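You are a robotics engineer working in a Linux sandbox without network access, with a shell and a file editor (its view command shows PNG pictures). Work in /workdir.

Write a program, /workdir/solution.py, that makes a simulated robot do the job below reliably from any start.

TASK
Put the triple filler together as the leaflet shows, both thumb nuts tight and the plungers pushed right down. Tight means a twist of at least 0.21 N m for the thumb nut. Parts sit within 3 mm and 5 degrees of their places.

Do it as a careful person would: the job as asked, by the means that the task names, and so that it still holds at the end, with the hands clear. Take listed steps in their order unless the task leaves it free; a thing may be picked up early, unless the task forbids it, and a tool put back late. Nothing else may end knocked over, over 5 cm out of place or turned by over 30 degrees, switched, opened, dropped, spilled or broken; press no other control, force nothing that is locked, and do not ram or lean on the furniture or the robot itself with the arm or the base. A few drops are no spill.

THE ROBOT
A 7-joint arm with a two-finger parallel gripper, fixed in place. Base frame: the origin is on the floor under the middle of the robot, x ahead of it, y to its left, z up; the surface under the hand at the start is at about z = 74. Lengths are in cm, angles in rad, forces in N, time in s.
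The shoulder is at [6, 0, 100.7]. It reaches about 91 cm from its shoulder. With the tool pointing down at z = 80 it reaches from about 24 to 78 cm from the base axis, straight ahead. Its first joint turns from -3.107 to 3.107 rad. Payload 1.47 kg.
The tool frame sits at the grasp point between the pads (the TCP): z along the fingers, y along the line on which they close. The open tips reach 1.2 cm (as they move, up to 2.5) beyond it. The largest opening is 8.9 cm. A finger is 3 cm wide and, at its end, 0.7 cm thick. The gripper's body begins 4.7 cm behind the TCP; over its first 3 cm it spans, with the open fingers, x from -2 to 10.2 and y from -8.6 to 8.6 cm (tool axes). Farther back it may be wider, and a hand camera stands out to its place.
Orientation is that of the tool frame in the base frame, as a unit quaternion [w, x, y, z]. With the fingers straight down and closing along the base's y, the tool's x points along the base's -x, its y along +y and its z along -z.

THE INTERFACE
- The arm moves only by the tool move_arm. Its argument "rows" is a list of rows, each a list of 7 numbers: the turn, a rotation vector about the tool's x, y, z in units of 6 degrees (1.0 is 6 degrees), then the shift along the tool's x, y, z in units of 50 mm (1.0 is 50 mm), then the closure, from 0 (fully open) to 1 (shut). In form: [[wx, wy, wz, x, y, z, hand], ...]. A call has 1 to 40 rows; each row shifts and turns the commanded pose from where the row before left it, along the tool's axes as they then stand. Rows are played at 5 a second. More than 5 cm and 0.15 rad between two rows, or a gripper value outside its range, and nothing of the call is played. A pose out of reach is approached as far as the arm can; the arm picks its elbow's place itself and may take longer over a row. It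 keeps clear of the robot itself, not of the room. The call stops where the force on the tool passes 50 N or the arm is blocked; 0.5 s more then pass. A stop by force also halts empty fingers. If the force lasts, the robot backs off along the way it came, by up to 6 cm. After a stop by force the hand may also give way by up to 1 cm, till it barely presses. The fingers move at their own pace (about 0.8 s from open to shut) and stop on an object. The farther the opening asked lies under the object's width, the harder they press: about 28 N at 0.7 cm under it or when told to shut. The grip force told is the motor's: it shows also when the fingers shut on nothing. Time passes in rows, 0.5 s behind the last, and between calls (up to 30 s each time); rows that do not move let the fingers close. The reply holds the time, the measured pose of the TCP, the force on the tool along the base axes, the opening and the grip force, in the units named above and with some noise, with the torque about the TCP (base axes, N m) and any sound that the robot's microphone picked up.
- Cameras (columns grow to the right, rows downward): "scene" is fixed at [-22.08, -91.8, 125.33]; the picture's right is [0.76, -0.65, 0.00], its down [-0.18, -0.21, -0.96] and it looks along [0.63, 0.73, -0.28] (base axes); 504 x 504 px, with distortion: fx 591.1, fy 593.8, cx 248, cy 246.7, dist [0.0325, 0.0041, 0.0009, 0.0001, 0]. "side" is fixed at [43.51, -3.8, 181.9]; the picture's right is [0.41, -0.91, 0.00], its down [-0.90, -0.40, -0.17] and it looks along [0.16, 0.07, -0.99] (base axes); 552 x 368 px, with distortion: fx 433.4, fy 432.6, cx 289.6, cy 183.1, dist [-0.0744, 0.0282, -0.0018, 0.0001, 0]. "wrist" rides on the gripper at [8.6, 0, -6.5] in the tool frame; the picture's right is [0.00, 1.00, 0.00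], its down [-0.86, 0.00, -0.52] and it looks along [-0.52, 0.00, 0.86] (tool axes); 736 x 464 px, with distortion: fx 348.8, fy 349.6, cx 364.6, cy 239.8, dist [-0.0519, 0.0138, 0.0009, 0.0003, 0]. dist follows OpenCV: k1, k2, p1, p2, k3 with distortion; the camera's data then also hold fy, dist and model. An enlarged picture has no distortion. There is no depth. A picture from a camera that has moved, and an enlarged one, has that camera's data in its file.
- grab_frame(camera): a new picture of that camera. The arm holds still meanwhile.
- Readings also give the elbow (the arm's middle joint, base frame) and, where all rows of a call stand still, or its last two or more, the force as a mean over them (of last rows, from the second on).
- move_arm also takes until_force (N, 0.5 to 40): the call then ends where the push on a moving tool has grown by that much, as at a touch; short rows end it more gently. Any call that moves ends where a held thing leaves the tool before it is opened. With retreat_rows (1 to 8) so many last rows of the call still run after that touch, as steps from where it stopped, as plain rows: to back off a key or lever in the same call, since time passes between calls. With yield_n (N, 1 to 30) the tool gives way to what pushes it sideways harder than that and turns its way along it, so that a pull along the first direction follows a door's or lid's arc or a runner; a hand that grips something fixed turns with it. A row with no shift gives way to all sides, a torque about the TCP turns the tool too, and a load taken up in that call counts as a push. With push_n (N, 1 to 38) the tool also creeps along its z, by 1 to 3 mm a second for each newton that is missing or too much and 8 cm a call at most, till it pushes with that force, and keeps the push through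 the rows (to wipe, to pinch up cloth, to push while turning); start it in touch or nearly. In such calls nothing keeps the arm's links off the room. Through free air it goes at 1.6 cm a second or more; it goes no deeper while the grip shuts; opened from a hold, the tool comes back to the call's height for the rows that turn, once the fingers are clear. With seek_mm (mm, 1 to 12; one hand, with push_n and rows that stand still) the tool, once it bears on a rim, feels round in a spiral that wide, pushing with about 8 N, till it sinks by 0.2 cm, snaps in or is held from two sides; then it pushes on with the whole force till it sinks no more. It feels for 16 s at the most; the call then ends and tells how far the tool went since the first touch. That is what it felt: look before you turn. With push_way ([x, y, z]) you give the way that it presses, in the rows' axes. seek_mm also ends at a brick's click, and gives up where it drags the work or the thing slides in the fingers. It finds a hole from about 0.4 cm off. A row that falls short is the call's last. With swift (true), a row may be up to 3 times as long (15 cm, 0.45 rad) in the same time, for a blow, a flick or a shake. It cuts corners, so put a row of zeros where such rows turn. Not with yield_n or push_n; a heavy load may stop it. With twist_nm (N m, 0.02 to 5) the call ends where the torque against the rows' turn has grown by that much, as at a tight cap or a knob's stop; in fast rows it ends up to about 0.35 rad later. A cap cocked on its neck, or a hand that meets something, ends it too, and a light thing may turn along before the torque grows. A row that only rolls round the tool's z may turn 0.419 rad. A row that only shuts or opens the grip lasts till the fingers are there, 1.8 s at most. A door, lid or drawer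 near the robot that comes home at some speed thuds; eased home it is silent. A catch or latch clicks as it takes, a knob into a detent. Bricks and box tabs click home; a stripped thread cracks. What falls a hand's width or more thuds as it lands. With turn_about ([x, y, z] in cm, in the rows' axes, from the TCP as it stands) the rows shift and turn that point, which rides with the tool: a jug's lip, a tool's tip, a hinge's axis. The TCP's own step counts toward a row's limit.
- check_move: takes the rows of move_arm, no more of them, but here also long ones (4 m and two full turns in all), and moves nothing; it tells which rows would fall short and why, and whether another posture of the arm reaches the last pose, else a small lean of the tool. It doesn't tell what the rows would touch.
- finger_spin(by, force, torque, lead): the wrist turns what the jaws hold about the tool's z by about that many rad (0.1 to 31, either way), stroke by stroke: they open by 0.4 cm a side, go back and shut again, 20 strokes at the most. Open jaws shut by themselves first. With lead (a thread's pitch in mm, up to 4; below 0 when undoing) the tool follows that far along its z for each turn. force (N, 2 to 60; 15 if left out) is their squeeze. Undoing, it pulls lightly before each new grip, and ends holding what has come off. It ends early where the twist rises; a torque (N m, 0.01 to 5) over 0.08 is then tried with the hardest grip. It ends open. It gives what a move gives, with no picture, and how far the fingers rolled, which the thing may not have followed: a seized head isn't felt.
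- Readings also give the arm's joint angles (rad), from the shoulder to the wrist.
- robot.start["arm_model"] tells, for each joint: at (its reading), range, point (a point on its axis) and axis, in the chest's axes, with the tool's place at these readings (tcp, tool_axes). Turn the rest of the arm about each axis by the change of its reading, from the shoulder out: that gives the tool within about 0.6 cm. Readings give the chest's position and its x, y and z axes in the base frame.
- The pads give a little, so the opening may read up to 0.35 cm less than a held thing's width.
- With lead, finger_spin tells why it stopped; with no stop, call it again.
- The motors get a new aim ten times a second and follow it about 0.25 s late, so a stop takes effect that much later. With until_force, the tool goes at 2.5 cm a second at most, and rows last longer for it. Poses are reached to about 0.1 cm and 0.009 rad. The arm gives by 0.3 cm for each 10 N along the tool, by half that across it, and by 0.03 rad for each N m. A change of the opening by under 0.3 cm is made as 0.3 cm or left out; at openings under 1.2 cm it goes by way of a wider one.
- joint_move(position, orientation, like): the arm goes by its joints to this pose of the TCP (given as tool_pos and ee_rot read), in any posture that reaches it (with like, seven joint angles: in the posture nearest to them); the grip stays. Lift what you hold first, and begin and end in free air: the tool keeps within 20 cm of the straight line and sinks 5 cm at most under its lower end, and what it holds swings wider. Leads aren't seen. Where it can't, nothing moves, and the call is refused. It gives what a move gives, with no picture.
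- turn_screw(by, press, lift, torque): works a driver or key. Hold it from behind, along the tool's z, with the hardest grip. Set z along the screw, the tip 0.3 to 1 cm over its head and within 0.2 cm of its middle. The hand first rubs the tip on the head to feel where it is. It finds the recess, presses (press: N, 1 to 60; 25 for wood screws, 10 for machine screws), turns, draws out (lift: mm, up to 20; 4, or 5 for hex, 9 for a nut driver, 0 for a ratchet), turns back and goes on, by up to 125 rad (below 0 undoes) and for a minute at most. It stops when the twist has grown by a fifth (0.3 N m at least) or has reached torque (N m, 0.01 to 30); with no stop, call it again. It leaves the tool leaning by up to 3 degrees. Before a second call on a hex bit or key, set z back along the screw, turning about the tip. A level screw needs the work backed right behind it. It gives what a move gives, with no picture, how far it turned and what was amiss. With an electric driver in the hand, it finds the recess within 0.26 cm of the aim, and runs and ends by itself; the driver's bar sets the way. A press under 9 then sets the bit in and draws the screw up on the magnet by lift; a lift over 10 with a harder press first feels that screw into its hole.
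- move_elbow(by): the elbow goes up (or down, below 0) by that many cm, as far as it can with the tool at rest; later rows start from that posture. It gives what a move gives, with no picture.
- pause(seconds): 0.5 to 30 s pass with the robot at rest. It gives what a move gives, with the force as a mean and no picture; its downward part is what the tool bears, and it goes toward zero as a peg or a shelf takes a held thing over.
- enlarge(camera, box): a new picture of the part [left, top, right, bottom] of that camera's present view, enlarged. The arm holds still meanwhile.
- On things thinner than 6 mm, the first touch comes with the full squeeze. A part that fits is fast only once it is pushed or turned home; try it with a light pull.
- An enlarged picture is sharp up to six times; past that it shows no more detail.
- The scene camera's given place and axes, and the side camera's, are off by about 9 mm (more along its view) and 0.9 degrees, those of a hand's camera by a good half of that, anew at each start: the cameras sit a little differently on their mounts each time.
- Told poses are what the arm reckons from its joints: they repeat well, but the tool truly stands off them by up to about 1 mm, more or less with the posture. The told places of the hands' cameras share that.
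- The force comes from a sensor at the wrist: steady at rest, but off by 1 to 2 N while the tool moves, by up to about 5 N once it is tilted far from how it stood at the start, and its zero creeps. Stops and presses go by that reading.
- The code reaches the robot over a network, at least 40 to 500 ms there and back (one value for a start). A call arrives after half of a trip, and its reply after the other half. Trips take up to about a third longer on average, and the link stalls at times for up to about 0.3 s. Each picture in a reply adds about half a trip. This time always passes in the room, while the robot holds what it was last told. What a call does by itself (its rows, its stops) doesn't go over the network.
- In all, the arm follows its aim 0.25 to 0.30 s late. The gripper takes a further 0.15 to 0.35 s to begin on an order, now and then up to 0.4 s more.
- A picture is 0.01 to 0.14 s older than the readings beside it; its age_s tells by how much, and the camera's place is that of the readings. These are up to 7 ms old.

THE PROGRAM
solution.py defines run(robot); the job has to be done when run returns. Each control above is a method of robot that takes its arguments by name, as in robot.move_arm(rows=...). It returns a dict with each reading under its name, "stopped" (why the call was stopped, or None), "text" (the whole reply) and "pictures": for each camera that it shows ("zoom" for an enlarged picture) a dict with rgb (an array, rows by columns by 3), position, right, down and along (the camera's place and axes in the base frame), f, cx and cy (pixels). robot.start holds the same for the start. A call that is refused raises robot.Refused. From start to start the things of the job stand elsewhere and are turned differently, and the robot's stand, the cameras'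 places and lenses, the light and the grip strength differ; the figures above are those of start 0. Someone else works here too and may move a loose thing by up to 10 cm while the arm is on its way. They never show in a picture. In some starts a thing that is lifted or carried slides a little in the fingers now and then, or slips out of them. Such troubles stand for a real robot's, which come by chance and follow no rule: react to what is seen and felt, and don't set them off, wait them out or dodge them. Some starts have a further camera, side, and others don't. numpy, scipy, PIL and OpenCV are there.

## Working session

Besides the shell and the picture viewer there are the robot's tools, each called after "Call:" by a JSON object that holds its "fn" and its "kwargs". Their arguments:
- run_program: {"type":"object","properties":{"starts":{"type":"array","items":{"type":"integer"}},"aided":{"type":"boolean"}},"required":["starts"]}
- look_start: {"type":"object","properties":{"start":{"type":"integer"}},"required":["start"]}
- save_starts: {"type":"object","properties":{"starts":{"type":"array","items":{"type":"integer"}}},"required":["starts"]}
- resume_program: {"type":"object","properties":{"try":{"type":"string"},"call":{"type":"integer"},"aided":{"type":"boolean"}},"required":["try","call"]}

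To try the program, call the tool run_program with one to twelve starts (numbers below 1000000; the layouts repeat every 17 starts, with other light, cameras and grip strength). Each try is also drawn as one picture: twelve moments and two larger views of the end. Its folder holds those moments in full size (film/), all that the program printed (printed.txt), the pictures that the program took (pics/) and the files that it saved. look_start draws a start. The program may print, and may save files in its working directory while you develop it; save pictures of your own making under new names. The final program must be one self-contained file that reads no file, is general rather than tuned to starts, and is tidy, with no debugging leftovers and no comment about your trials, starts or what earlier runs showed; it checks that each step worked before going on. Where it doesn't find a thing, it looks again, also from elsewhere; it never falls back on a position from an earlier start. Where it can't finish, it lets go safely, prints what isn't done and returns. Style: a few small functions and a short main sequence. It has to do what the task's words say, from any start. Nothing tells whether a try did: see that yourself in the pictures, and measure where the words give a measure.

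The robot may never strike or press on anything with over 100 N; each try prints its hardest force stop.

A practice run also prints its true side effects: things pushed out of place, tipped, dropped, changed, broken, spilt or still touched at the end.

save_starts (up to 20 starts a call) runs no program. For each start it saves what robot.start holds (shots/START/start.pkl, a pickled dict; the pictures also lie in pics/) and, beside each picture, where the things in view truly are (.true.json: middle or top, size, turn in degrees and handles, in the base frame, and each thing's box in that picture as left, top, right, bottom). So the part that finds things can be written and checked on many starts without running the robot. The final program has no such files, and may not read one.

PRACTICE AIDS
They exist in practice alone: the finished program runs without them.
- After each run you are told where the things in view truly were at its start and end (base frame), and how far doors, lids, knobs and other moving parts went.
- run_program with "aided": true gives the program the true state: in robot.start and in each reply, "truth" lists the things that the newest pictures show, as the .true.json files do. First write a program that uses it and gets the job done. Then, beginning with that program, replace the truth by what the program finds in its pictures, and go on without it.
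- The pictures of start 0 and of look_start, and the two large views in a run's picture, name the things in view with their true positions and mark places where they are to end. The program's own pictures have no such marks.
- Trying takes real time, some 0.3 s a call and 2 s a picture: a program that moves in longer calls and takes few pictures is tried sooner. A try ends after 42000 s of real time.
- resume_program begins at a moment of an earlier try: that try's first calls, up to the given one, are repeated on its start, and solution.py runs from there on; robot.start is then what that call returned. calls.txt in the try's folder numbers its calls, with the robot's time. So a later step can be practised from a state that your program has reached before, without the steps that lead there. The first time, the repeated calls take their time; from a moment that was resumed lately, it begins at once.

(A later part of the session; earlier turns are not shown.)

```bash
cd /workdir && cat src/b_arm.py src/e_plan.py
```

```text
# ---------------------------------------------------------------- the arm

WIDEST = 8.9
SHOULDER = np.array([6.0, 0.0, 100.7])
LONGEST_STRETCH = 64.7          # from the shoulder to the wrist, a little under a straight arm's
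REACH = 88.5                    # from the shoulder's axis to the farthest spot on the table that the pads can hold


def fingertip(width):
    """How far the tips reach beyond the TCP; they swing forward as they close."""
    return np.sqrt(5.5 ** 2 - (width / 2 - 0.9) ** 2) - 3.0


def hand_boxes(width):
    """The hand's half at y > 0 as (low, high) corners in tool axes; all but the fingers are padded."""
    y, tip = width / 2, fingertip(width)
    return np.array([
        [(-1.6, y, tip - 4.4), (1.6, y + 0.7, tip)],                    # pad
        [(-0.8, y, tip - 4.4), (0.8, y + 1.4, tip - 1.1)],              # finger
        [(-1.6, y, -4.7), (1.6, y + 2.0, tip - 4.0)],                   # knuckle
        [(-1.1, y, -9.2), (1.1, min(y + 5.2, 8.9), tip - 4.6)],         # link
        [(-3.0, -5.6, -8.0), (3.0, 5.6, -4.4)],                         # palm
        [(-4.4, -5.6, -30.0), (4.4, 5.6, -8.0)],                        # body
        [(-6.0, -2.5, -12.8), (0.0, 2.5, -7.9)],                        # cable box
        [(0.0, -1.0, -13.6), (9.0, 1.0, -8.6)],                         # camera stalk
        [(6.8, -1.9, -10.8), (11.5, 1.9, -6.0)]])                       # camera


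def hand_at(place, heading, lean=0.0):
    """The hand with its camera toward heading, and its fingers leaning that way from straight down."""
    return shift(*place) @ turn(z=heading) @ turn(y=-lean) @ turn(x=180)


def bearing(place):
    return heading_of(place[:2] - SHOULDER[:2])


def to_terms(pose):
    """A tool pose as place, lean (a level rotation vector) and twist away from the outward direction."""
    lean = unit(np.array([pose[1, 2], -pose[0, 2], 0])) * angle(pose[:3, 2], -UP)
    heading = heading_of((pose_of(turn=-lean) @ pose)[:3, 0])
    return np.array([*pose[:3, 3], *lean[:2], wrap(heading - bearing(pose[:3, 3]))])


def from_terms(terms):
    return pose_of(terms[:3], (*terms[3:5], 0)) @ hand_at((0, 0, 0), terms[5] + bearing(terms))


def between(start, end, step):
    """Poses after start up to end; the twist never passes the stop of the last joint."""
    a, b = to_terms(start), to_terms(end)
    swing = norm(b[3:5] - a[3:5]) + abs(b[5] - a[5]) + abs(bearing(b) - bearing(a))
    count = int(max(norm(b[:3] - a[:3]) / step, swing / 7)) + 1
    return [from_terms(terms) for terms in np.linspace(a, b, count + 1)[1:]]


def stretch(pose):
    """The distance from the shoulder to the wrist that a tool pose needs."""
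    span = pose[:3, 3] - 24.7 * pose[:3, 2] - SHOULDER
    along = span @ pose[:3, 2]
    return np.hypot(along, norm(span - along * pose[:3, 2]) - 7.6)


def drawn_in(pose):
    """The pose, shifted toward the robot as far as is needed to reach it."""
    for _ in range(30):
        if stretch(pose) > LONGEST_STRETCH:
            pose = shift(*unit((SHOULDER - pose[:3, 3])[:2])) @ pose
    return pose


def is_bent_back(joints):
    """Whether the wrist would have to pass its straight position to get to its usual bend."""
    return joints is not None and np.sin(joints[5]) * np.cos(joints[4]) < 0.1


class Arm:
    def __init__(self, robot):
        self.robot = robot
        self.model = {key: np.array(value, float) for key, value in robot.start['arm_model'].items()}
        self.chest = shift(*robot.start['chest position'])
        self.closure = 0.0
        self.read(robot.start)
        self.aim = self.pose        # the commanded pose, from which rows go on

    def read(self, reply):
        self.pose, self.width, self.joints = shift(*reply['tool_pos']), reply['gripper_width'], reply['joint angles']
        self.pose[:3, :3] = Rotation.from_quat(np.roll(reply['ee_rot'], -1)).as_matrix()

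    def call(self, control, **arguments):
        try:
            reply = getattr(self.robot, control)(**arguments)
        except self.robot.Refused as refusal:
            raise Refusal(f'{control} was refused: {refusal}')
        if 'tool_pos' in reply:
            self.read(reply)
        return reply

    def linkage(self, joints):
        """The tool pose, and a point and the direction of each joint's axis."""
        chain, points, axes = self.chest, [], []
        for point, axis, by in zip(self.model['point'], self.model['axis'], joints - self.model['at']):
            points.append(apply(chain, point))
            axes.append(chain[:3, :3] @ axis)
            link = pose_of(turn=np.degrees(by) * axis)
            link[:3, 3] = point - link[:3, :3] @ point
            chain = chain @ link
        tool = shift(*self.model['tcp'])
        tool[:3, :3] = self.model['tool_axes'].T
        return chain @ tool, np.array(points), np.array(axes)

    def posture(self, pose):
        """Joint angles for a tool pose with the elbow up and the forearm not rolled over, or None."""
        terms, eagerness = to_terms(pose), np.array([1, 1, 0.3, 1, 1, 1, 1])
        low, high = self.model['range'].T + np.outer([1, -1], [.15, .15, .15, .15, 1.2, .15, .15])
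        for bend in (0.9, -0.9):
            joints = np.array([np.radians(bearing(terms)), 0.4, 0, 1.7, 0, bend, -np.radians(terms[5])])
            for _ in range(30):
                tool, points, axes = self.linkage(joints)
                error = np.r_[(pose - tool)[:3, 3] / 30, np.radians(turn_of(pose @ inv(tool)))]
                if norm(error) < 0.005:
                    return joints
                jacobian = np.c_[np.cross(axes, tool[:3, 3] - points) / 30, axes].T * eagerness
                step = jacobian.T @ np.linalg.solve(jacobian @ jacobian.T + 0.002 * np.eye(6), error)
                joints = np.clip(joints + step * eagerness / max(1, 2 * norm(step)), low, high)
        return None

    def forearm(self, joints):
        """Points along the forearm from the wrist back."""
        _, points, axes = self.linkage(joints)
        return points[4] - np.outer([0, 7, 14], axes[4])

    def move(self, control, wanted, **arguments):
        """Sends the tool toward a pose, reckons the commanded pose anew, and tells whether a touch stopped it."""
        stopped = self.call(control, **arguments)['stopped']
        miss = inv(wanted) @ self.pose
        share = 1.0 if norm(miss[:3, 3]) > 0.25 or norm(turn_of(miss)) > 1 else 0.4
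        self.aim = wanted @ pose_of(share * miss[:3, 3], share * turn_of(miss))
        if stopped and 'as was asked' not in stopped:
            raise Setback(stopped.split(';')[0])
        return bool(stopped)

    def play(self, poses, **limits):
        """Runs through the poses and tells whether a touch stopped it."""
        for first in range(0, len(poses), 40):
            part = poses[first:first + 40]
            steps = [inv(a) @ b for a, b in zip([self.aim, *part], part)]
            rows = [np.r_[turn_of(step) / 6, step[:3, 3] / 5, self.closure].tolist() for step in steps]
            if self.move('move_arm', part[-1], rows=rows, **limits):
                return True
        return False

    def off(self, pose):
        return norm((self.pose - pose)[:3, 3])

    def go(self, *poses, within=0.4, **limits):
        """Moves through free air by way of the poses, and makes up for a miss at the last."""
        if self.play([pose for a, b in zip([self.aim, *poses], poses) for pose in between(a, b, 3.0)], **limits):
            raise Setback('the hand touched something on its way')
        for _ in range(3):
            if within < self.off(poses[-1]) < 3:
                self.play(between(self.aim, poses[-1], 1.0))
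        if self.off(poses[-1]) > max(within, 0.4):
            raise Setback('the arm fell short of a pose')

    def lower(self, by, force):
        """Goes straight down till it meets the force, and tells how far it stayed short."""
        end = self.pose[2, 3] - by
        self.play(between(self.aim, shift(z=end - self.aim[2, 3]) @ self.aim, 0.4), until_force=force)
        return self.pose[2, 3] - end

    def lift(self, by, **limits):
        return self.play(between(self.aim, shift(z=by) @ self.aim, 0.6), **limits)

    def press(self, force, **options):
        """Pushes straight down with a force."""
        way = (-UP @ self.pose[:3, :3]).tolist()
        self.call('move_arm', rows=[[0.0] * 6 + [self.closure]] * 8, push_n=force, push_way=way, **options)
        self.aim = self.pose

    def turn_joints(self, goal, stages):
        """Goes to a posture in stages, more of them if the arm rolls far, with the elbow eased so that the tool stays high."""
        floor = min(self.linkage(goal)[0][2, 3], self.pose[2, 3])
        for joints in np.linspace(self.joints, goal, int(abs(goal - self.joints)[[2, 4]].max() / 0.8) + stages + 1)[1:]:
            joints[3] -= max(0, floor - self.linkage(joints)[0][2, 3]) / 40
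            pose = self.linkage(joints)[0]
            orientation = np.roll(Rotation.from_matrix(pose[:3, :3]).as_quat(), 1)
            self.move('joint_move', pose, position=pose[:3, 3].tolist(), orientation=orientation.tolist(), like=joints.tolist())

    def jump(self, pose):
        """Goes to a pose high over the table: by the joints, in short stages if a long one is refused, or else by rows."""
        goal = self.posture(pose)
        for stages in () if goal is None else (1, 5):
            with suppress(Refusal):
                return self.turn_joints(goal, stages)
        self.go(pose, within=3)

    def jaws(self, width):
        self.closure = float(np.clip(1 - width / WIDEST, 0, 1))
        self.call('move_arm', rows=[[0.0] * 6 + [self.closure]])

    def spin(self, **arguments):
        """Turns what is between the fingers stroke by stroke, and returns the robot's account of it."""
        text = self.call('finger_spin', **arguments)['text']
        self.aim, self.closure = self.pose, 1 - self.width / WIDEST
        return text


# ---------------------------------------------------------------- planning

HOVER = 1.2                     # a part or the fingertips wait this far over what they go down on
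CRUISE = 27.0                   # the height over the table at which the empty hand travels


def in_column(points, low, high):
    """The points in the space between two corners or above it."""
    x, y, z = points.T
    return points[(x > low[0]) & (x < high[0]) & (y > low[1]) & (y < high[1]) & (z > low[2])]


def lift_needed(pose, boxes, obstacles, gap):
    """How far boxes in the pose's frame must rise till they, and all above them, are clear of the obstacle points."""
    needed, boxes = 0.0, np.add(boxes, [[-gap], [gap]])
    middles, spans = apply(pose, boxes.mean(axis=1)), np.ptp(boxes, axis=1) @ abs(pose[:3, :3]).T / 2
    obstacles = in_column(obstacles, (middles - spans).min(axis=0), (middles + spans).max(axis=0))
    for box, near in zip(boxes, map(partial(in_column, obstacles), middles - spans, middles + spans)):
        if len(near):
            crossings = (pose[:3, :3].T @ (near - pose[:3, 3]).T - box[..., None]) / (pose[2, :3, None] + 1e-9)
            enter, leave = crossings.min(axis=0).max(axis=0), crossings.max(axis=0).min(axis=0)
            needed = max(needed, leave[enter < leave].max(initial=0))
    return needed


def hand_lift(pose, width, obstacles, gap):
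    half = hand_boxes(width)
    return lift_needed(pose, np.r_[half, np.sort(half[:4] * (1, -1, 1), axis=1)], obstacles, gap)


def part_lift(part, obstacles, gap):
    box = [part.kind.surface.min(axis=0), part.kind.surface.max(axis=0)]
    return max(lift_needed(part.pose, [box], obstacles, gap), TABLE + gap - part.surface[:, 2].min())


def headroom(pose, width):
    """The height of the hand's lowest point over the table."""
    slope = np.array([pose[2, 0], -abs(pose[2, 1]), pose[2, 2]])
    return (hand_boxes(width) * slope).min(axis=1).sum(axis=1).min() + pose[2, 3] - TABLE


def way_up(pose):
    """Poses from this one straight up to where the hand is clear of everything."""
    return [pose, *(drawn_in(shift(z=z) @ pose) for z in spaced(0, max(0, TABLE + CRUISE - pose[2, 3]), 1.5)[1:])]


def route(start, goal, width, obstacles, held):
    """Poses that carry a part to over the goal. They rise well ahead of obstacles, and no higher than they must."""
    gap, floor = 1.2, start[2, 3]
    poses = [drawn_in(shift(z=floor - pose[2, 3]) @ pose) for pose in [start, *between(start, goal, gap)]]
    lifts = [max(hand_lift(pose, width, obstacles, gap), gap - headroom(pose, width), part_lift(held.moved(pose), obstacles, gap))
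             for pose in poses]
    lifts[-1] = max(lifts[-1], goal[2, 3] - floor)
    lifts = [min(max(lifts[:index + 8]), max(lifts[index:])) for index in range(len(lifts))]
    way = [start]
    for pair, lift in zip(zip(poses, poses[1:]), np.maximum(lifts[1:], lifts[:-1])):
        way += [pose for pose in map(drawn_in, shift(z=lift) @ pair) if not np.allclose(pose, way[-1])]
    return way


def awkwardness(tool):
    terms = to_terms(tool)
    return (norm(terms[3:5]) / 35) ** 2 + (terms[5] / 120) ** 2 + (terms[5] / 145) ** 8


def hindrance(arm, tool, hold, obstacles):
    """What the surroundings and the arm's reach add to the cost of working at a pose; infinite if they forbid it."""
    spare = LONGEST_STRETCH - max(stretch(tool), stretch(shift(z=5) @ tool))
    widths = (hold.width, hold.opening)
    if spare < 0 or min(headroom(tool, width) for width in widths) < 0.12:
        return np.inf
    gaps = list(takewhile(lambda gap: not any(hand_lift(tool, width, obstacles, gap) for width in widths), (.12, .3, .7, 1.6)))
    joints = arm.posture(tool) if gaps else None
    if joints is None or any(min(point[2] - TABLE, norm(obstacles - point, axis=1).min()) < 8 for point in arm.forearm(joints)):
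        return np.inf
    return 0.5 / gaps[-1] - 0.3 + max(0, 1.5 - spare) + 3 * is_bent_back(joints)


def cheapest(options, weigh):
    """The least of weigh(option) -> (cost, result), for (lowest possible cost, option) pairs."""
    best = (np.inf, None)
    for bound, option in sorted(options, key=lambda pair: pair[0]):
        if bound > best[0] - 0.3:
            break
        best = min(best, weigh(bound, option), key=lambda pair: pair[0])
    return best


@dataclass(eq=False)
class Hold:
    pose: np.ndarray            # the tool in the part's frame
    width: float
    opening: float
    cost: float = 0.0
    is_firm: bool = True        # the part keeps its pose as the pads close on it

    def options(self, placings):
        """The tool poses, coming from above, for (cost, pose) placings of the part: (cost, tool) pairs."""
        tools = [(cost, pose @ self.pose) for cost, pose in placings]
        return [(cost + awkwardness(tool) + 10 * tool[2, 1] ** 2, tool)
                for cost, tool in tools if tool[2, 2] < -0.46 and abs(tool[2, 1]) < 0.4]

    def best_tool(self, arm, placings, obstacles):
        return cheapest(self.options(placings), lambda cost, tool: (cost + hindrance(arm, tool, self, obstacles), tool))


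def side_holds(kind):
    """The ways in which the pads can lie on two sides of a part without its meeting the rest of the hand."""
    pad_spots = ((0, 1.0), (0, 0.75), (-0.85, 0.75), (0.85, 0.75))
    for (rank, (x, z, width)), lean, (across, depth) in product(enumerate(kind.grips), range(-170, 181, 10), pad_spots):
        pose = hand_at((x, 0, z), 0, lean) @ shift(across, 0, depth - fingertip(width))
        cost = rank + abs(across) + 2 * (1 - depth)
        local, boxes = apply(inv(pose), kind.surface), hand_boxes(width + 0.1)
        boxes[4:] += [[-0.3], [0.3]]
        if not any(((local > low) & (local < high)).all(axis=1).any() for low, high in boxes):
            yield Hold(pose, width, width + 1.5, cost)
            yield Hold(pose, width, width + 0.7, cost + 1.5)


def turned_all_ways(part):
    """The placings of a part that its symmetry makes the same: (0, pose) pairs."""
    pose = part.pose
    ends = [pose, pose @ shift(z=part.kind.height) @ turn(y=180)] if part.kind.reversible else [pose]
    if part.kind.is_round:
        ends = [end @ turn(z=heading_of(end[2, :2])) if 5 < part.lean < 175 else end for end in ends]
    return [(0, end @ turn(z=spin)) for end in ends if end[2, 2] > -0.3 or not part.kind.reversible
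            for spin in range(0, 360, 15 if part.kind.is_round else 180)]


def rough_holds(part):
    """Holds across a part from any side as it lies, good enough to get it out of a corner."""
    pose, surface = turned_all_ways(part)[0][1], part.surface
    floor = max(0, surface[:, 2].min() - TABLE)
    stations = [along for along in (0, -3.5, 3.5, -8, 8) if abs(along) < part.kind.radius - 0.5]
    for along, aslant, lean, across in product(stations, range(0, 360, 15), range(-30, 61, 15), (0, -0.9, 0.9)):
        spot = part.middle + along * pose[:3, 2 if part.kind.is_round else 0]
        tool = hand_at(spot, part.heading + aslant, lean) @ shift(across)
        local = apply(inv(tool), surface)
        sides = local[abs(local[:, 0]) < 1.7, 1]
        width = np.ptp(sides)
        if width < WIDEST - 0.4:
            tool = tool @ shift(0, sides.min() + width / 2, 1.0 - fingertip(width))
            raised = max(0, floor + 0.2 - headroom(tool, width))
            if raised < 0.9 + abs(lean) / 50:
                cost = abs(wrap(4 * aslant)) / 60 + abs(along) / 2 + abs(across) + raised
                yield Hold(inv(pose) @ shift(z=raised) @ tool, width, min(width + 1.2, WIDEST), cost, is_firm=False)


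def free_placings(part, obstacles, as_it_lies=False):
    """Ways to set a part down on a free spot, best upright or with its top toward the robot: (cost, pose) pairs."""
    spots = grid(range(38, 75, 3), range(-45, 46, 3))
    room = KDTree(obstacles[:, :2]).query(spots)[0] - part.kind.radius
    merits = np.minimum(room, 7) - 0.1 * norm(spots - part.middle[:2], axis=1) - ((norm(spots, axis=1) - 62) / 9) ** 2
    leaning_hands = [hand_at((*spot, TABLE + 3), bearing(spot), 70) for spot in spots]
    merits -= [min(hand_lift(hand, WIDEST, obstacles, 1.5), 5) for hand in leaning_hands]
    spot, placings = spots[np.where(room > 1, merits, -np.inf).argmax()], []
    attitudes = [turn(y=lean) @ turn(z=spin) for lean in part.kind.rests for spin in (0, 180)]
    if as_it_lies:
        attitudes = [turn(z=-part.heading) @ turned_all_ways(part)[0][1]]
    for attitude, away, drop in product(attitudes, range(-180, 180, 30), (0, 0.4, 0.9)):
        laid = Thing(part.kind, turn(z=bearing(spot) + 180 + away) @ attitude)
        pose = shift(*spot - laid.middle[:2], TABLE + drop - laid.surface[:, 2].min()) @ laid.pose
        placings.append((laid.lean / 5 + 3 * drop + (45 < laid.lean < 135) * abs(away) / 60, pose))
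    return placings


def plan_transfer(arm, part, holds, goals, obstacles):
    """The best (hold, tool pose) for taking the part so that it can be brought to one of the goals, or None."""
    starts = turned_all_ways(part)

    def weigh(_, hold):
        putting, _ = hold.best_tool(arm, goals, obstacles)
        taking, tool = hold.best_tool(arm, starts, obstacles) if putting < np.inf else (np.inf, None)
        return hold.cost + taking + putting, (hold, tool)

    def least(hold, placings):
        return min((cost for cost, tool in hold.options(placings) if stretch(tool) < LONGEST_STRETCH), default=np.inf)

    bounds = [(hold.cost + least(hold, starts), hold) for hold in holds]
    bounds = [(bound + least(hold, goals), hold) for bound, hold in bounds if bound < np.inf]
    return cheapest([pair for pair in bounds if pair[0] < np.inf], weigh)[1]
```

Call:
{"fn": "run_program", "kwargs": {"starts": [111,112,113,114,115,116,117,118,119,120]}}

```text
start 111: the program ran to its end; ended at 1457 s after 462 calls; force stops 0; side effects: none; picture: runs/038_start111/film.png
truly, at the start (base frame, cm): filler stand middle [56.7, -14.7, 81.1], turned -76.0 degrees; filler nozzle middle [50.5, 15.7, 76.0], turned 11.0 degrees; filler barrel middle [78.9, -34.7, 77.0], turned -115.0 degrees; filler plunger middle [65.7, 29.0, 78.2], turned -73.0 degrees; filler nozzle middle [47.7, 29.0, 76.0], turned -95.0 degrees; filler barrel middle [45.1, -32.5, 77.0], turned 0.0 degrees; filler plunger middle [75.1, 13.0, 78.8], turned -114.0 degrees; filler nozzle middle [58.9, 21.8, 76.0], turned -90.0 degrees; filler barrel middle [56.7, -34.2, 77.0], turned 96.0 degrees; filler plunger middle [72.7, 7.5, 78.8], turned -114.0 degrees; clamp plate middle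 [67.8, -41.5, 75.9], turned -93.0 degrees; thumb nut middle [70.8, -1.7, 74.7], turned 156.0 degrees; thumb nut middle [70.0, -25.9, 74.7], turned 169.0 degrees
truly, at the end (base frame, cm): filler stand middle [56.7, -14.7, 81.1], turned -76.0 degrees; filler nozzle middle [57.9, -19.6, 79.0], turned -58.0 degrees; filler barrel middle [56.7, -14.8, 82.9], turned -135.0 degrees; filler plunger middle [55.6, -9.9, 85.3], turned -148.0 degrees; filler nozzle middle [55.5, -9.9, 79.0], turned -177.0 degrees; filler barrel middle [58.0, -19.6, 82.9], turned 13.0 degrees; filler plunger middle [56.7, -14.7, 85.3], turned -172.0 degrees; filler nozzle middle [56.7, -14.8, 79.0], turned -156.0 degrees; filler barrel middle [55.5, -10.0, 82.9], turned 97.0 degrees; filler plunger middle [58.0, -19.6, 85.3], turned 171.0 degrees; clamp plate middle [56.6, -14.8, 86.2], turned -76.0 degrees; thumb nut middle [54.4, -5.2, 87.2], turned -67.0 degrees; thumb nut middle [59.0, -24.2, 87.3], turned -128.0 degrees; filler rack middle [71.9, 14.4, 75.7], turned -114.0 degrees
Setback: the hand touched something on its way
The filler is assembled.

start 112: the program ran to its end; ended at 1366 s after 420 calls; force stops 0; side effects: none; picture: runs/038_start112/film.png
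truly, at the start (base frame, cm): filler stand middle [52.0, -6.7, 81.1], turned 140.0 degrees; filler nozzle middle [69.8, 6.3, 76.0], turned 156.0 degrees; filler barrel middle [79.2, -27.8, 77.0], turned -13.0 degrees; filler plunger middle [63.5, 35.3, 78.2], turned -162.0 degrees; filler nozzle middle [77.1, 37.6, 76.0], turned 164.0 degrees; filler barrel middle [61.3, -37.7, 77.0], turned -64.0 degrees; filler plunger middle [64.6, 21.0, 78.8], turned -101.0 degrees; filler nozzle middle [82.9, 23.4, 76.0], turned 158.0 degrees; filler barrel middle [48.5, -29.5, 77.0], turned 178.0 degrees; filler plunger middle [63.5, 15.1, 78.8], turned -101.0 degrees; clamp plate middle [71.7, -23.8, 75.9], turned -91.0 degrees; thumb nut middle [74.1, 12.5, 74.7], turned 99.0 degrees; thumb nut middle [73.3, -2.2, 74.7], turned -18.0 degrees; filler rack middle [61.2, 21.7, 75.7], turned -101.0 degrees
truly, at the end (base frame, cm): filler stand middle [52.0, -6.7, 81.1], turned 140.0 degrees; filler nozzle middle [55.8, -9.9, 79.0], turned 146.0 degrees; filler barrel middle [48.2, -3.6, 82.9], turned -16.0 degrees; filler plunger middle [48.1, -3.6, 85.3], turned 154.0 degrees; filler nozzle middle [48.1, -3.6, 79.0], turned -132.0 degrees; filler barrel middle [52.0, -6.8, 82.9], turned -36.0 degrees; filler plunger middle [52.0, -6.8, 85.3], turned -137.0 degrees; filler nozzle middle [52.0, -6.8, 79.0], turned 129.0 degrees; filler barrel middle [55.8, -10.0, 82.9], turned -156.0 degrees; filler plunger middle [55.8, -10.0, 85.3], turned -151.0 degrees; clamp plate middle [51.9, -6.8, 86.2], turned -40.0 degrees; thumb nut middle [44.4, -0.4, 87.2], turned -121.0 degrees; thumb nut middle [59.5, -13.0, 87.3], turned 25.0 degrees; filler rack middle [61.2, 21.7,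 75.7], turned -101.0 degrees
The filler is assembled.

start 113: the program ran to its end; ended at 1339 s after 402 calls; force stops 0; side effects: none; picture: runs/038_start113/film.png
truly, at the start (base frame, cm): filler stand middle [63.5, 0.0, 81.1], turned -90.0 degrees; filler nozzle middle [81.7, 32.3, 76.0], turned -59.0 degrees; filler barrel middle [41.5, -25.6, 77.0], turned 82.0 degrees; filler plunger middle [54.1, 30.2, 78.2], turned -96.0 degrees; filler nozzle middle [42.3, 11.8, 76.0], turned 125.0 degrees; filler barrel middle [58.7, -25.6, 77.0], turned -174.0 degrees; filler plunger middle [57.1, 23.7, 78.2], turned 66.0 degrees; filler nozzle middle [65.5, 15.8, 76.0], turned -2.0 degrees; filler barrel middle [55.3, -17.3, 77.0], turned 108.0 degrees; filler plunger middle [70.0, 21.0, 78.8], turned -90.0 degrees; clamp plate middle [74.3, -27.6, 75.9], turned -97.0 degrees; thumb nut middle [78.4, 1.1, 74.7], turned 6.0 degrees; thumb nut middle [76.0, -4.4, 74.7], turned -159.0 degrees; filler rack middle [66.5, 27.0, 75.7], turned -90.0 degrees
truly, at the end (base frame, cm): filler stand middle [63.5, 0.0, 81.1], turned -90.0 degrees; filler nozzle middle [63.5, 4.9, 79.0], turned -17.0 degrees; filler barrel middle [63.5, 5.0, 82.9], turned -174.0 degrees; filler plunger middle [63.4, 4.9, 85.3], turned -71.0 degrees; filler nozzle middle [63.5, 0.0, 79.0], turned 161.0 degrees; filler barrel middle [63.5, 0.0, 82.9], turned -82.0 degrees; filler plunger middle [63.5, -0.1, 85.3], turned 93.0 degrees; filler nozzle middle [63.5, -5.1, 79.0], turned -18.0 degrees; filler barrel middle [63.6, -5.1, 82.9], turned 83.0 degrees; filler plunger middle [63.6, -5.0, 85.3], turned -168.0 degrees; clamp plate middle [63.4, 0.0, 86.2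], turned -90.0 degrees; thumb nut middle [63.5, 9.8, 87.2], turned -167.0 degrees; thumb nut middle [63.5, -9.8, 87.3], turned -166.0 degrees; plate rest middle [74.3, -27.6, 74.8], turned -97.0 degrees
The filler is assembled.

start 114: the program ran to its end; ended at 1592 s after 519 calls; force stops 0; side effects: none; picture: runs/038_start114/film.png
truly, at the start (base frame, cm): filler stand middle [63.5, -5.0, 81.1], turned -90.0 degrees; filler nozzle middle [52.3, 30.5, 76.0], turned -166.0 degrees; filler barrel middle [45.6, -33.1, 77.0], turned -110.0 degrees; filler plunger middle [44.5, 25.5, 78.2], turned -119.0 degrees; filler nozzle middle [52.5, 3.2, 76.0], turned -113.0 degrees; filler barrel middle [52.6, -42.1, 77.0], turned -175.0 degrees; filler plunger middle [44.0, 10.5, 78.2], turned -138.0 degrees; filler nozzle middle [79.4, 15.2, 76.0], turned -92.0 degrees; filler barrel middle [80.0, -13.3, 77.0], turned 27.0 degrees; filler plunger middle [54.2, 14.0, 78.2], turned -174.0 degrees; clamp plate middle [71.2, -30.9, 75.9], turned -89.0 degrees; thumb nut middle [76.3, -3.9, 74.7], turned 124.0 degrees; thumb nut middle [73.7, -15.1, 74.7], turned 59.0 degrees; filler rack middle [66.5, 22.0, 75.7], turned -90.0 degrees
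truly, at the end (base frame, cm): filler stand middle [63.5, -5.0, 81.1], turned -90.0 degrees; filler nozzle middle [63.5, -0.1, 79.0], turned -101.0 degrees; filler barrel middle [63.5, -4.9, 82.9], turned -132.0 degrees; filler plunger middle [63.5, -0.1, 85.3], turned -92.0 degrees; filler nozzle middle [63.5, -10.0, 79.0], turned 155.0 degrees; filler barrel middle [63.5, -0.1, 82.9], turned -67.0 degrees; filler plunger middle [63.5, -4.9, 85.3], turned 154.0 degrees; filler nozzle middle [63.5, -5.0, 79.0], turned -126.0 degrees; filler barrel middle [63.5, -10.0, 82.9], turned -11.0 degrees; filler plunger middle [63.5, -10.0, 85.3], turned 109.0 degrees; clamp plate middle [63.4, -5.0, 86.2], turned -90.0 degrees; thumb nut middle [63.5, -14.8, 87.3], turned -141.0 degrees; thumb nut middle [63.5, 4.8, 87.2], turned -143.0 degrees; filler rack middle [66.5, 22.0, 75.7], turned -90.0 degrees
Setback: stopped in row 18: the held thing left the tool
Setback: the nozzle is not where it was
The filler is assembled.

start 115: the program ran to its end; ended at 1267 s after 412 calls; force stops 0; side effects: none; picture: runs/038_start115/film.png
truly, at the start (base frame, cm): filler stand middle [57.6, -2.0, 81.1], turned 166.0 degrees; filler nozzle middle [55.6, 13.6, 76.0], turned 164.0 degrees; filler barrel middle [51.3, -30.8, 77.0], turned 49.0 degrees; filler plunger middle [44.7, 11.5, 78.2], turned -61.0 degrees; filler nozzle middle [57.2, 31.0, 76.0], turned -122.0 degrees; filler barrel middle [54.2, -21.9, 77.0], turned -103.0 degrees; filler plunger middle [72.2, 18.8, 78.8], turned -85.0 degrees; filler nozzle middle [85.8, 17.3, 76.0], turned 110.0 degrees; filler barrel middle [57.3, -42.9, 77.0], turned -38.0 degrees; filler plunger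 middle [72.7, 12.8, 78.8], turned -85.0 degrees; clamp plate middle [71.5, -34.2, 75.9], turned -67.0 degrees; thumb nut middle [77.6, 2.4, 74.7], turned 20.0 degrees; thumb nut middle [69.8, -20.0, 74.7], turned -98.0 degrees; filler rack middle [68.7, 18.5, 75.7], turned -85.0 degrees
truly, at the end (base frame, cm): filler stand middle [57.6, -2.0, 81.1], turned 167.0 degrees; filler nozzle middle [62.4, -3.3, 79.0], turned 155.0 degrees; filler barrel middle [57.6, -2.1, 82.9], turned 74.0 degrees; filler plunger middle [62.4, -3.3, 85.3], turned -82.0 degrees; filler nozzle middle [57.6, -2.1, 79.0], turned -153.0 degrees; filler barrel middle [62.4, -3.3, 82.9], turned -51.0 degrees; filler plunger middle [52.7, -0.9, 85.3], turned -100.0 degrees; filler nozzle middle [52.8, -0.9, 79.0], turned -124.0 degrees; filler barrel middle [52.8, -0.9, 82.9], turned 8.0 degrees; filler plunger middle [57.6, -2.1, 85.3], turned -97.0 degrees; clamp plate middle [57.5, -2.1, 86.2], turned -14.0 degrees; thumb nut middle [67.1, -4.3, 87.3], turned 144.0 degrees; thumb nut middle [48.0, 0.2, 87.2], turned 83.0 degrees; filler rack middle [68.7, 18.5, 75.7], turned -85.0 degrees
The filler is assembled.

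start 116: the program ran to its end; ended at 1377 s after 424 calls; force stops 0; side effects: none; picture: runs/038_start116/film.png
truly, at the start (base frame, cm): filler stand middle [54.5, -6.7, 81.1], turned -145.0 degrees; filler nozzle middle [85.9, 21.8, 76.0], turned -108.0 degrees; filler barrel middle [83.6, -38.1, 77.0], turned -146.0 degrees; filler plunger middle [68.7, 30.9, 78.2], turned 92.0 degrees; filler nozzle middle [46.0, 26.6, 76.0], turned 41.0 degrees; filler barrel middle [51.5, -44.0, 77.0], turned -63.0 degrees; filler plunger middle [70.0, 23.1, 78.8], turned 150.0 degrees; filler nozzle middle [44.6, 11.5, 76.0], turned 0.0 degrees; filler barrel middle [58.4, -49.8, 77.0], turned -30.0 degrees; filler plunger middle [73.0, 2.3, 78.2], turned 89.0 degrees; clamp plate middle [72.5, -35.5, 75.9], turned -92.0 degrees; thumb nut middle [72.9, -6.4, 74.7], turned -68.0 degrees; thumb nut middle [72.2, -19.9, 74.7], turned -118.0 degrees
truly, at the end (base frame, cm): filler stand middle [54.5, -6.7, 81.1], turned -145.0 degrees; filler nozzle middle [58.6, -3.8, 79.0], turned -90.0 degrees; filler barrel middle [54.6, -6.7, 82.9], turned 132.0 degrees; filler plunger middle [58.6, -3.8, 85.3], turned 60.0 degrees; filler nozzle middle [54.5, -6.7, 79.0], turned 17.0 degrees; filler barrel middle [50.5, -9.6, 82.9], turned -22.0 degrees; filler plunger middle [54.6, -6.7, 85.3], turned 136.0 degrees; filler nozzle middle [50.5, -9.6, 79.0], turned -7.0 degrees; filler barrel middle [58.6, -3.8, 82.9], turned 37.0 degrees; filler plunger middle [50.5, -9.6, 85.3], turned 91.0 degrees; clamp plate middle [54.5, -6.6, 86.2], turned 35.0 degrees; thumb nut middle [46.5, -12.4, 87.3], turned 14.0 degrees; thumb nut middle [62.5,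 -1.1, 87.2], turned 57.0 degrees; filler rack middle [66.5, 17.0, 75.7], turned -90.0 degrees
The filler is assembled.

start 117: the program ran to its end; ended at 1220 s after 410 calls; force stops 0; side effects: none; picture: runs/038_start117/film.png
truly, at the start (base frame, cm): filler stand middle [53.8, -11.4, 81.1], turned 180.0 degrees; filler nozzle middle [53.3, 16.7, 76.0], turned -153.0 degrees; filler barrel middle [76.0, -14.8, 77.0], turned 145.0 degrees; filler plunger middle [70.6, 31.4, 78.8], turned -91.0 degrees; filler nozzle middle [76.8, 2.2, 76.0], turned -16.0 degrees; filler barrel middle [60.6, -37.4, 77.0], turned 59.0 degrees; filler plunger middle [46.0, 11.7, 78.2], turned -91.0 degrees; filler nozzle middle [59.2, -0.7, 76.0], turned 21.0 degrees; filler barrel middle [43.7, -32.2, 77.0], turned -112.0 degrees; filler plunger middle [62.3, 9.5, 78.2], turned 15.0 degrees; clamp plate middle [70.3, -36.0, 75.9], turned -97.0 degrees; thumb nut middle [66.4, -1.4, 74.7], turned 80.0 degrees; thumb nut middle [77.9, -6.0, 74.7], turned -102.0 degrees
truly, at the end (base frame, cm): filler stand middle [53.8, -11.4, 81.1], turned 179.0 degrees; filler nozzle middle [58.8, -11.5, 79.0], turned 175.0 degrees; filler barrel middle [48.9, -11.5, 82.9], turned 145.0 degrees; filler plunger middle [58.9, -11.4, 85.3], turned -136.0 degrees; filler nozzle middle [53.9, -11.4, 79.0], turned -44.0 degrees; filler barrel middle [58.9, -11.4, 82.9], turned 83.0 degrees; filler plunger middle [53.9, -11.4, 85.3], turned -134.0 degrees; filler nozzle middle [48.9, -11.5, 79.0], turned -9.0 degrees; filler barrel middle [53.9, -11.4, 82.9], turned -81.0 degrees; filler plunger middle [48.9, -11.4, 85.3], turned -16.0 degrees; clamp plate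 middle [53.9, -11.4, 86.2], turned -1.0 degrees; thumb nut middle [44.0, -11.3, 87.3], turned 111.0 degrees; thumb nut middle [63.6, -11.5, 87.2], turned 24.0 degrees; filler rack middle [67.0, 25.5, 75.7], turned -91.0 degrees
The filler is assembled.

start 118: the program ran to its end; ended at 1243 s after 417 calls; force stops 0; side effects: none; picture: runs/038_start118/film.png
truly, at the start (base frame, cm): filler stand middle [49.2, -3.4, 81.1], turned 71.0 degrees; filler nozzle middle [56.8, 42.1, 76.0], turned -153.0 degrees; filler barrel middle [64.5, -14.5, 77.0], turned 125.0 degrees; filler plunger middle [54.0, 30.9, 78.2], turned 134.0 degrees; filler nozzle middle [79.0, 8.6, 76.0], turned -130.0 degrees; filler barrel middle [64.1, 5.9, 77.0], turned 84.0 degrees; filler plunger middle [55.4, 24.6, 78.2], turned 125.0 degrees; filler nozzle middle [66.5, -0.8, 76.0], turned 20.0 degrees; filler barrel middle [80.2, -25.4, 77.0], turned -159.0 degrees; filler plunger middle [75.8, 15.6, 78.2], turned -23.0 degrees; clamp plate middle [72.0, -27.3, 75.9], turned -84.0 degrees; thumb nut middle [77.6, 1.6, 74.7], turned -60.0 degrees; thumb nut middle [72.2, -8.1, 74.7], turned -53.0 degrees; filler rack middle [66.5, 27.0, 75.7], turned -90.0 degrees
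truly, at the end (base frame, cm): filler stand middle [49.2, -3.4, 81.1], turned 71.0 degrees; filler nozzle middle [50.8, 1.3, 79.0], turned -150.0 degrees; filler barrel middle [49.3, -3.4, 82.9], turned -176.0 degrees; filler plunger middle [50.9, 1.3, 85.3], turned 142.0 degrees; filler nozzle middle [49.2, -3.4, 79.0], turned -117.0 degrees; filler barrel middle [47.6, -8.1, 82.9], turned 100.0 degrees; filler plunger middle [47.6, -8.1, 85.3], turned 154.0 degrees; filler nozzle middle [47.6, -8.1, 79.0], turned 103.0 degrees; filler barrel middle [50.9, 1.4, 82.9], turned -61.0 degrees; filler plunger middle [49.3, -3.4, 85.3], turned 13.0 degrees; clamp plate middle [49.1, -3.3, 86.2], turned 71.0 degrees; thumb nut middle [52.4, 5.8, 87.2], turned 93.0 degrees; thumb nut middle [45.9, -12.6, 87.3], turned -5.0 degrees; plate rest middle [72.0, -27.3, 74.8], turned -84.0 degrees
The filler is assembled.

start 119: the program ran to its end; ended at 1220 s after 406 calls; force stops 0; side effects: none; picture: runs/038_start119/film.png
truly, at the start (base frame, cm): filler stand middle [51.6, 6.0, 81.1], turned -87.0 degrees; filler nozzle middle [65.9, -0.4, 76.0], turned 108.0 degrees; filler barrel middle [55.5, -12.1, 77.0], turned -31.0 degrees; filler plunger middle [55.5, 37.6, 78.2], turned -165.0 degrees; filler nozzle middle [78.1, 21.9, 76.0], turned -96.0 degrees; filler barrel middle [62.4, -7.9, 77.0], turned 117.0 degrees; filler plunger middle [53.1, 23.6, 78.2], turned -132.0 degrees; filler nozzle middle [66.3, 12.4, 76.0], turned 133.0 degrees; filler barrel middle [71.7, -11.6, 77.0], turned -2.0 degrees; filler plunger middle [69.2, 23.4, 78.8], turned -94.0 degrees; clamp plate middle [71.1, -27.3, 75.9], turned -89.0 degrees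; thumb nut middle [77.5, 12.6, 74.7], turned 142.0 degrees; thumb nut middle [78.1, 5.2, 74.7], turned -44.0 degrees
truly, at the end (base frame, cm): filler stand middle [51.6, 6.0, 81.1], turned -87.0 degrees; filler nozzle middle [51.9, 1.0, 79.0], turned 37.0 degrees; filler barrel middle [51.7, 6.1, 82.9], turned 30.0 degrees; filler plunger middle [51.4, 11.0, 85.3], turned -146.0 degrees; filler nozzle middle [51.4, 11.0, 79.0], turned -66.0 degrees; filler barrel middle [51.9, 1.0, 82.9], turned 78.0 degrees; filler plunger middle [51.9, 1.0, 85.3], turned 122.0 degrees; filler nozzle middle [51.6, 6.1, 79.0], turned -173.0 degrees; filler barrel middle [51.4, 10.9, 82.9], turned 74.0 degrees; filler plunger middle [51.7, 6.0, 85.3], turned -42.0 degrees; clamp plate middle [51.6, 6.0, 86.2], turned 92.0 degrees; thumb nut middle [51.2, 15.8, 87.2], turned -45.0 degrees; thumb nut middle [52.1, -3.8, 87.3], turned -5.0 degrees; plate rest middle [71.1, -27.3, 74.8], turned -89.0 degrees
The filler is assembled.

start 120: the program ran to its end; ended at 1802 s after 595 calls; force stops 0; side effects: none; picture: runs/038_start120/film.png
truly, at the start (base frame, cm): filler stand middle [54.3, 5.8, 81.1], turned -103.0 degrees; filler nozzle middle [79.4, 43.7, 76.0], turned -98.0 degrees; filler barrel middle [76.3, -2.6, 77.0], turned 65.0 degrees; filler plunger middle [51.4, 39.0, 78.2], turned -135.0 degrees; filler nozzle middle [78.6, 34.7, 76.0], turned -128.0 degrees; filler barrel middle [57.3, -28.7, 77.0], turned -31.0 degrees; filler plunger middle [50.6, 27.2, 78.2], turned -12.0 degrees; filler nozzle middle [65.3, 48.6, 76.0], turned 128.0 degrees; filler barrel middle [55.5, -21.0, 77.0], turned 170.0 degrees; filler plunger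 middle [70.0, 26.0, 78.8], turned -90.0 degrees; clamp plate middle [71.1, -19.3, 75.9], turned -92.0 degrees; thumb nut middle [66.6, -3.6, 74.7], turned -99.0 degrees; thumb nut middle [66.0, 8.0, 74.7], turned 116.0 degrees
truly, at the end (base frame, cm): filler stand middle [54.3, 5.8, 81.1], turned -103.0 degrees; filler nozzle middle [55.4, 10.7, 79.0], turned -31.0 degrees; filler barrel middle [53.2, 0.9, 82.9], turned -27.0 degrees; filler plunger middle [55.4, 10.7, 85.3], turned -141.0 degrees; filler nozzle middle [53.2, 0.9, 79.0], turned 177.0 degrees; filler barrel middle [55.4, 10.7, 82.9], turned 40.0 degrees; filler plunger middle [53.2, 0.9, 85.3], turned 1.0 degrees; filler nozzle middle [54.3, 5.8, 79.0], turned 68.0 degrees; filler barrel middle [54.4, 5.9, 82.9], turned -111.0 degrees; filler plunger middle [54.4, 5.9, 85.3], turned -62.0 degrees; clamp plate middle [54.2, 5.8, 86.2], turned 77.0 degrees; thumb nut middle [56.5, 15.4, 87.2], turned 77.0 degrees; thumb nut middle [52.2, -3.8, 87.2], turned 149.0 degrees; plate rest middle [71.1, -19.3, 74.8], turned -92.0 degrees
Setback: the fingers missed the nozzle
Setback: the fingers missed the nozzle
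Setback: the fingers missed the nozzle
Setback: the nozzle is not where it was
Setback: no nozzle was found that the hand can take
Setback: the nozzle is not where it was
The filler is assembled.
```

```bash
cd /workdir && cp solution.py dev/solution_038.py && ls runs/038_start120 runs/038_start120/film && head -c 1500 runs/038_start120/calls.txt; grep -n "finger_spin" runs/038_start120/calls.txt | head -20
```

```text
runs/038_start120:
calls.txt
film
film.png
pics
printed.txt
solution.py

runs/038_start120/film:
00_0s.png
01_46s.png
02_105s.png
03_171s.png
04_255s.png
05_317s.png
06_472s.png
07_652s.png
08_942s.png
09_1397s.png
10_1563s.png
11_1802s.png
1 0.3 s grab_frame
2 1.4 s move_arm
3 6.3 s joint_move
4 7.6 s pause
5 8.0 s enlarge
6 10.2 s joint_move
7 11.6 s pause
8 11.9 s enlarge
9 14.2 s joint_move
10 15.5 s pause
11 15.8 s enlarge
12 30.2 s joint_move
13 31.6 s pause
14 31.9 s enlarge
15 35.1 s joint_move
16 36.4 s pause
17 36.7 s enlarge
18 39.8 s joint_move
19 41.1 s pause
20 41.4 s enlarge
21 46.5 s joint_move
22 47.7 s pause
23 48.2 s enlarge
24 48.8 s enlarge
25 49.3 s enlarge
26 49.7 s enlarge
27 52.0 s joint_move
28 53.3 s pause
29 53.7 s enlarge
30 54.1 s enlarge
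31 54.6 s enlarge
32 55.0 s enlarge
33 57.5 s joint_move
34 58.8 s pause
35 59.1 s enlarge
36 59.5 s enlarge
37 60.0 s enlarge
38 60.5 s enlarge
39 92.2 s move_arm
40 93.2 s move_arm
41 96.0 s joint_move
42 105.2 s move_arm
43 106.5 s pause
44 106.8 s enlarge
45 108.3 s move_arm
46 111.1 s move_arm
47 112.7 s move_arm
48 114.0 s pause
49 114.4 s enlarge
50 134.6 s move_arm
51 140.6 s move_arm
52 141.9 s pause
53 142.2 s enlarge
54 143.8 s pause
55 144.1 s enlarge
56 145.6 s move_arm
57 147.6 s move_arm
58 149.0 s move_arm
59 151.2 s move_arm
60 152.5 s pause
61 152.8 s enlarge
62 156.2 s move_arm
63 159.2 s move_arm
64 161.9 s joint_move
65 170.6 s move_arm
66 171.9 s pause
67 172.2 s enlarge
68 173.6 s move_arm
69 176.5 s move_arm
70 178.1 s move_arm
71 179.5 s pause
72 179.8 s enlarge
73 199.5 s move_arm
74 211.6 s move_arm
75 212.8 s pause
76 213.2 s enlarge
77 214.8 s pause
78 215.1 s enlarge
79 216.6 s move_arm
80 218.6 s move_arm
81 220.1 s m429:429 1149.8 s finger_spin
431:431 1203.5 s finger_spin
442:442 1286.6 s finger_spin
444:444 1340.7 s finger_spin
446:446 1397.2 s finger_spin
457:457 1444.7 s finger_spin
459:459 1471.8 s finger_spin
471:471 1526.7 s finger_spin
482:482 1562.7 s finger_spin
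```

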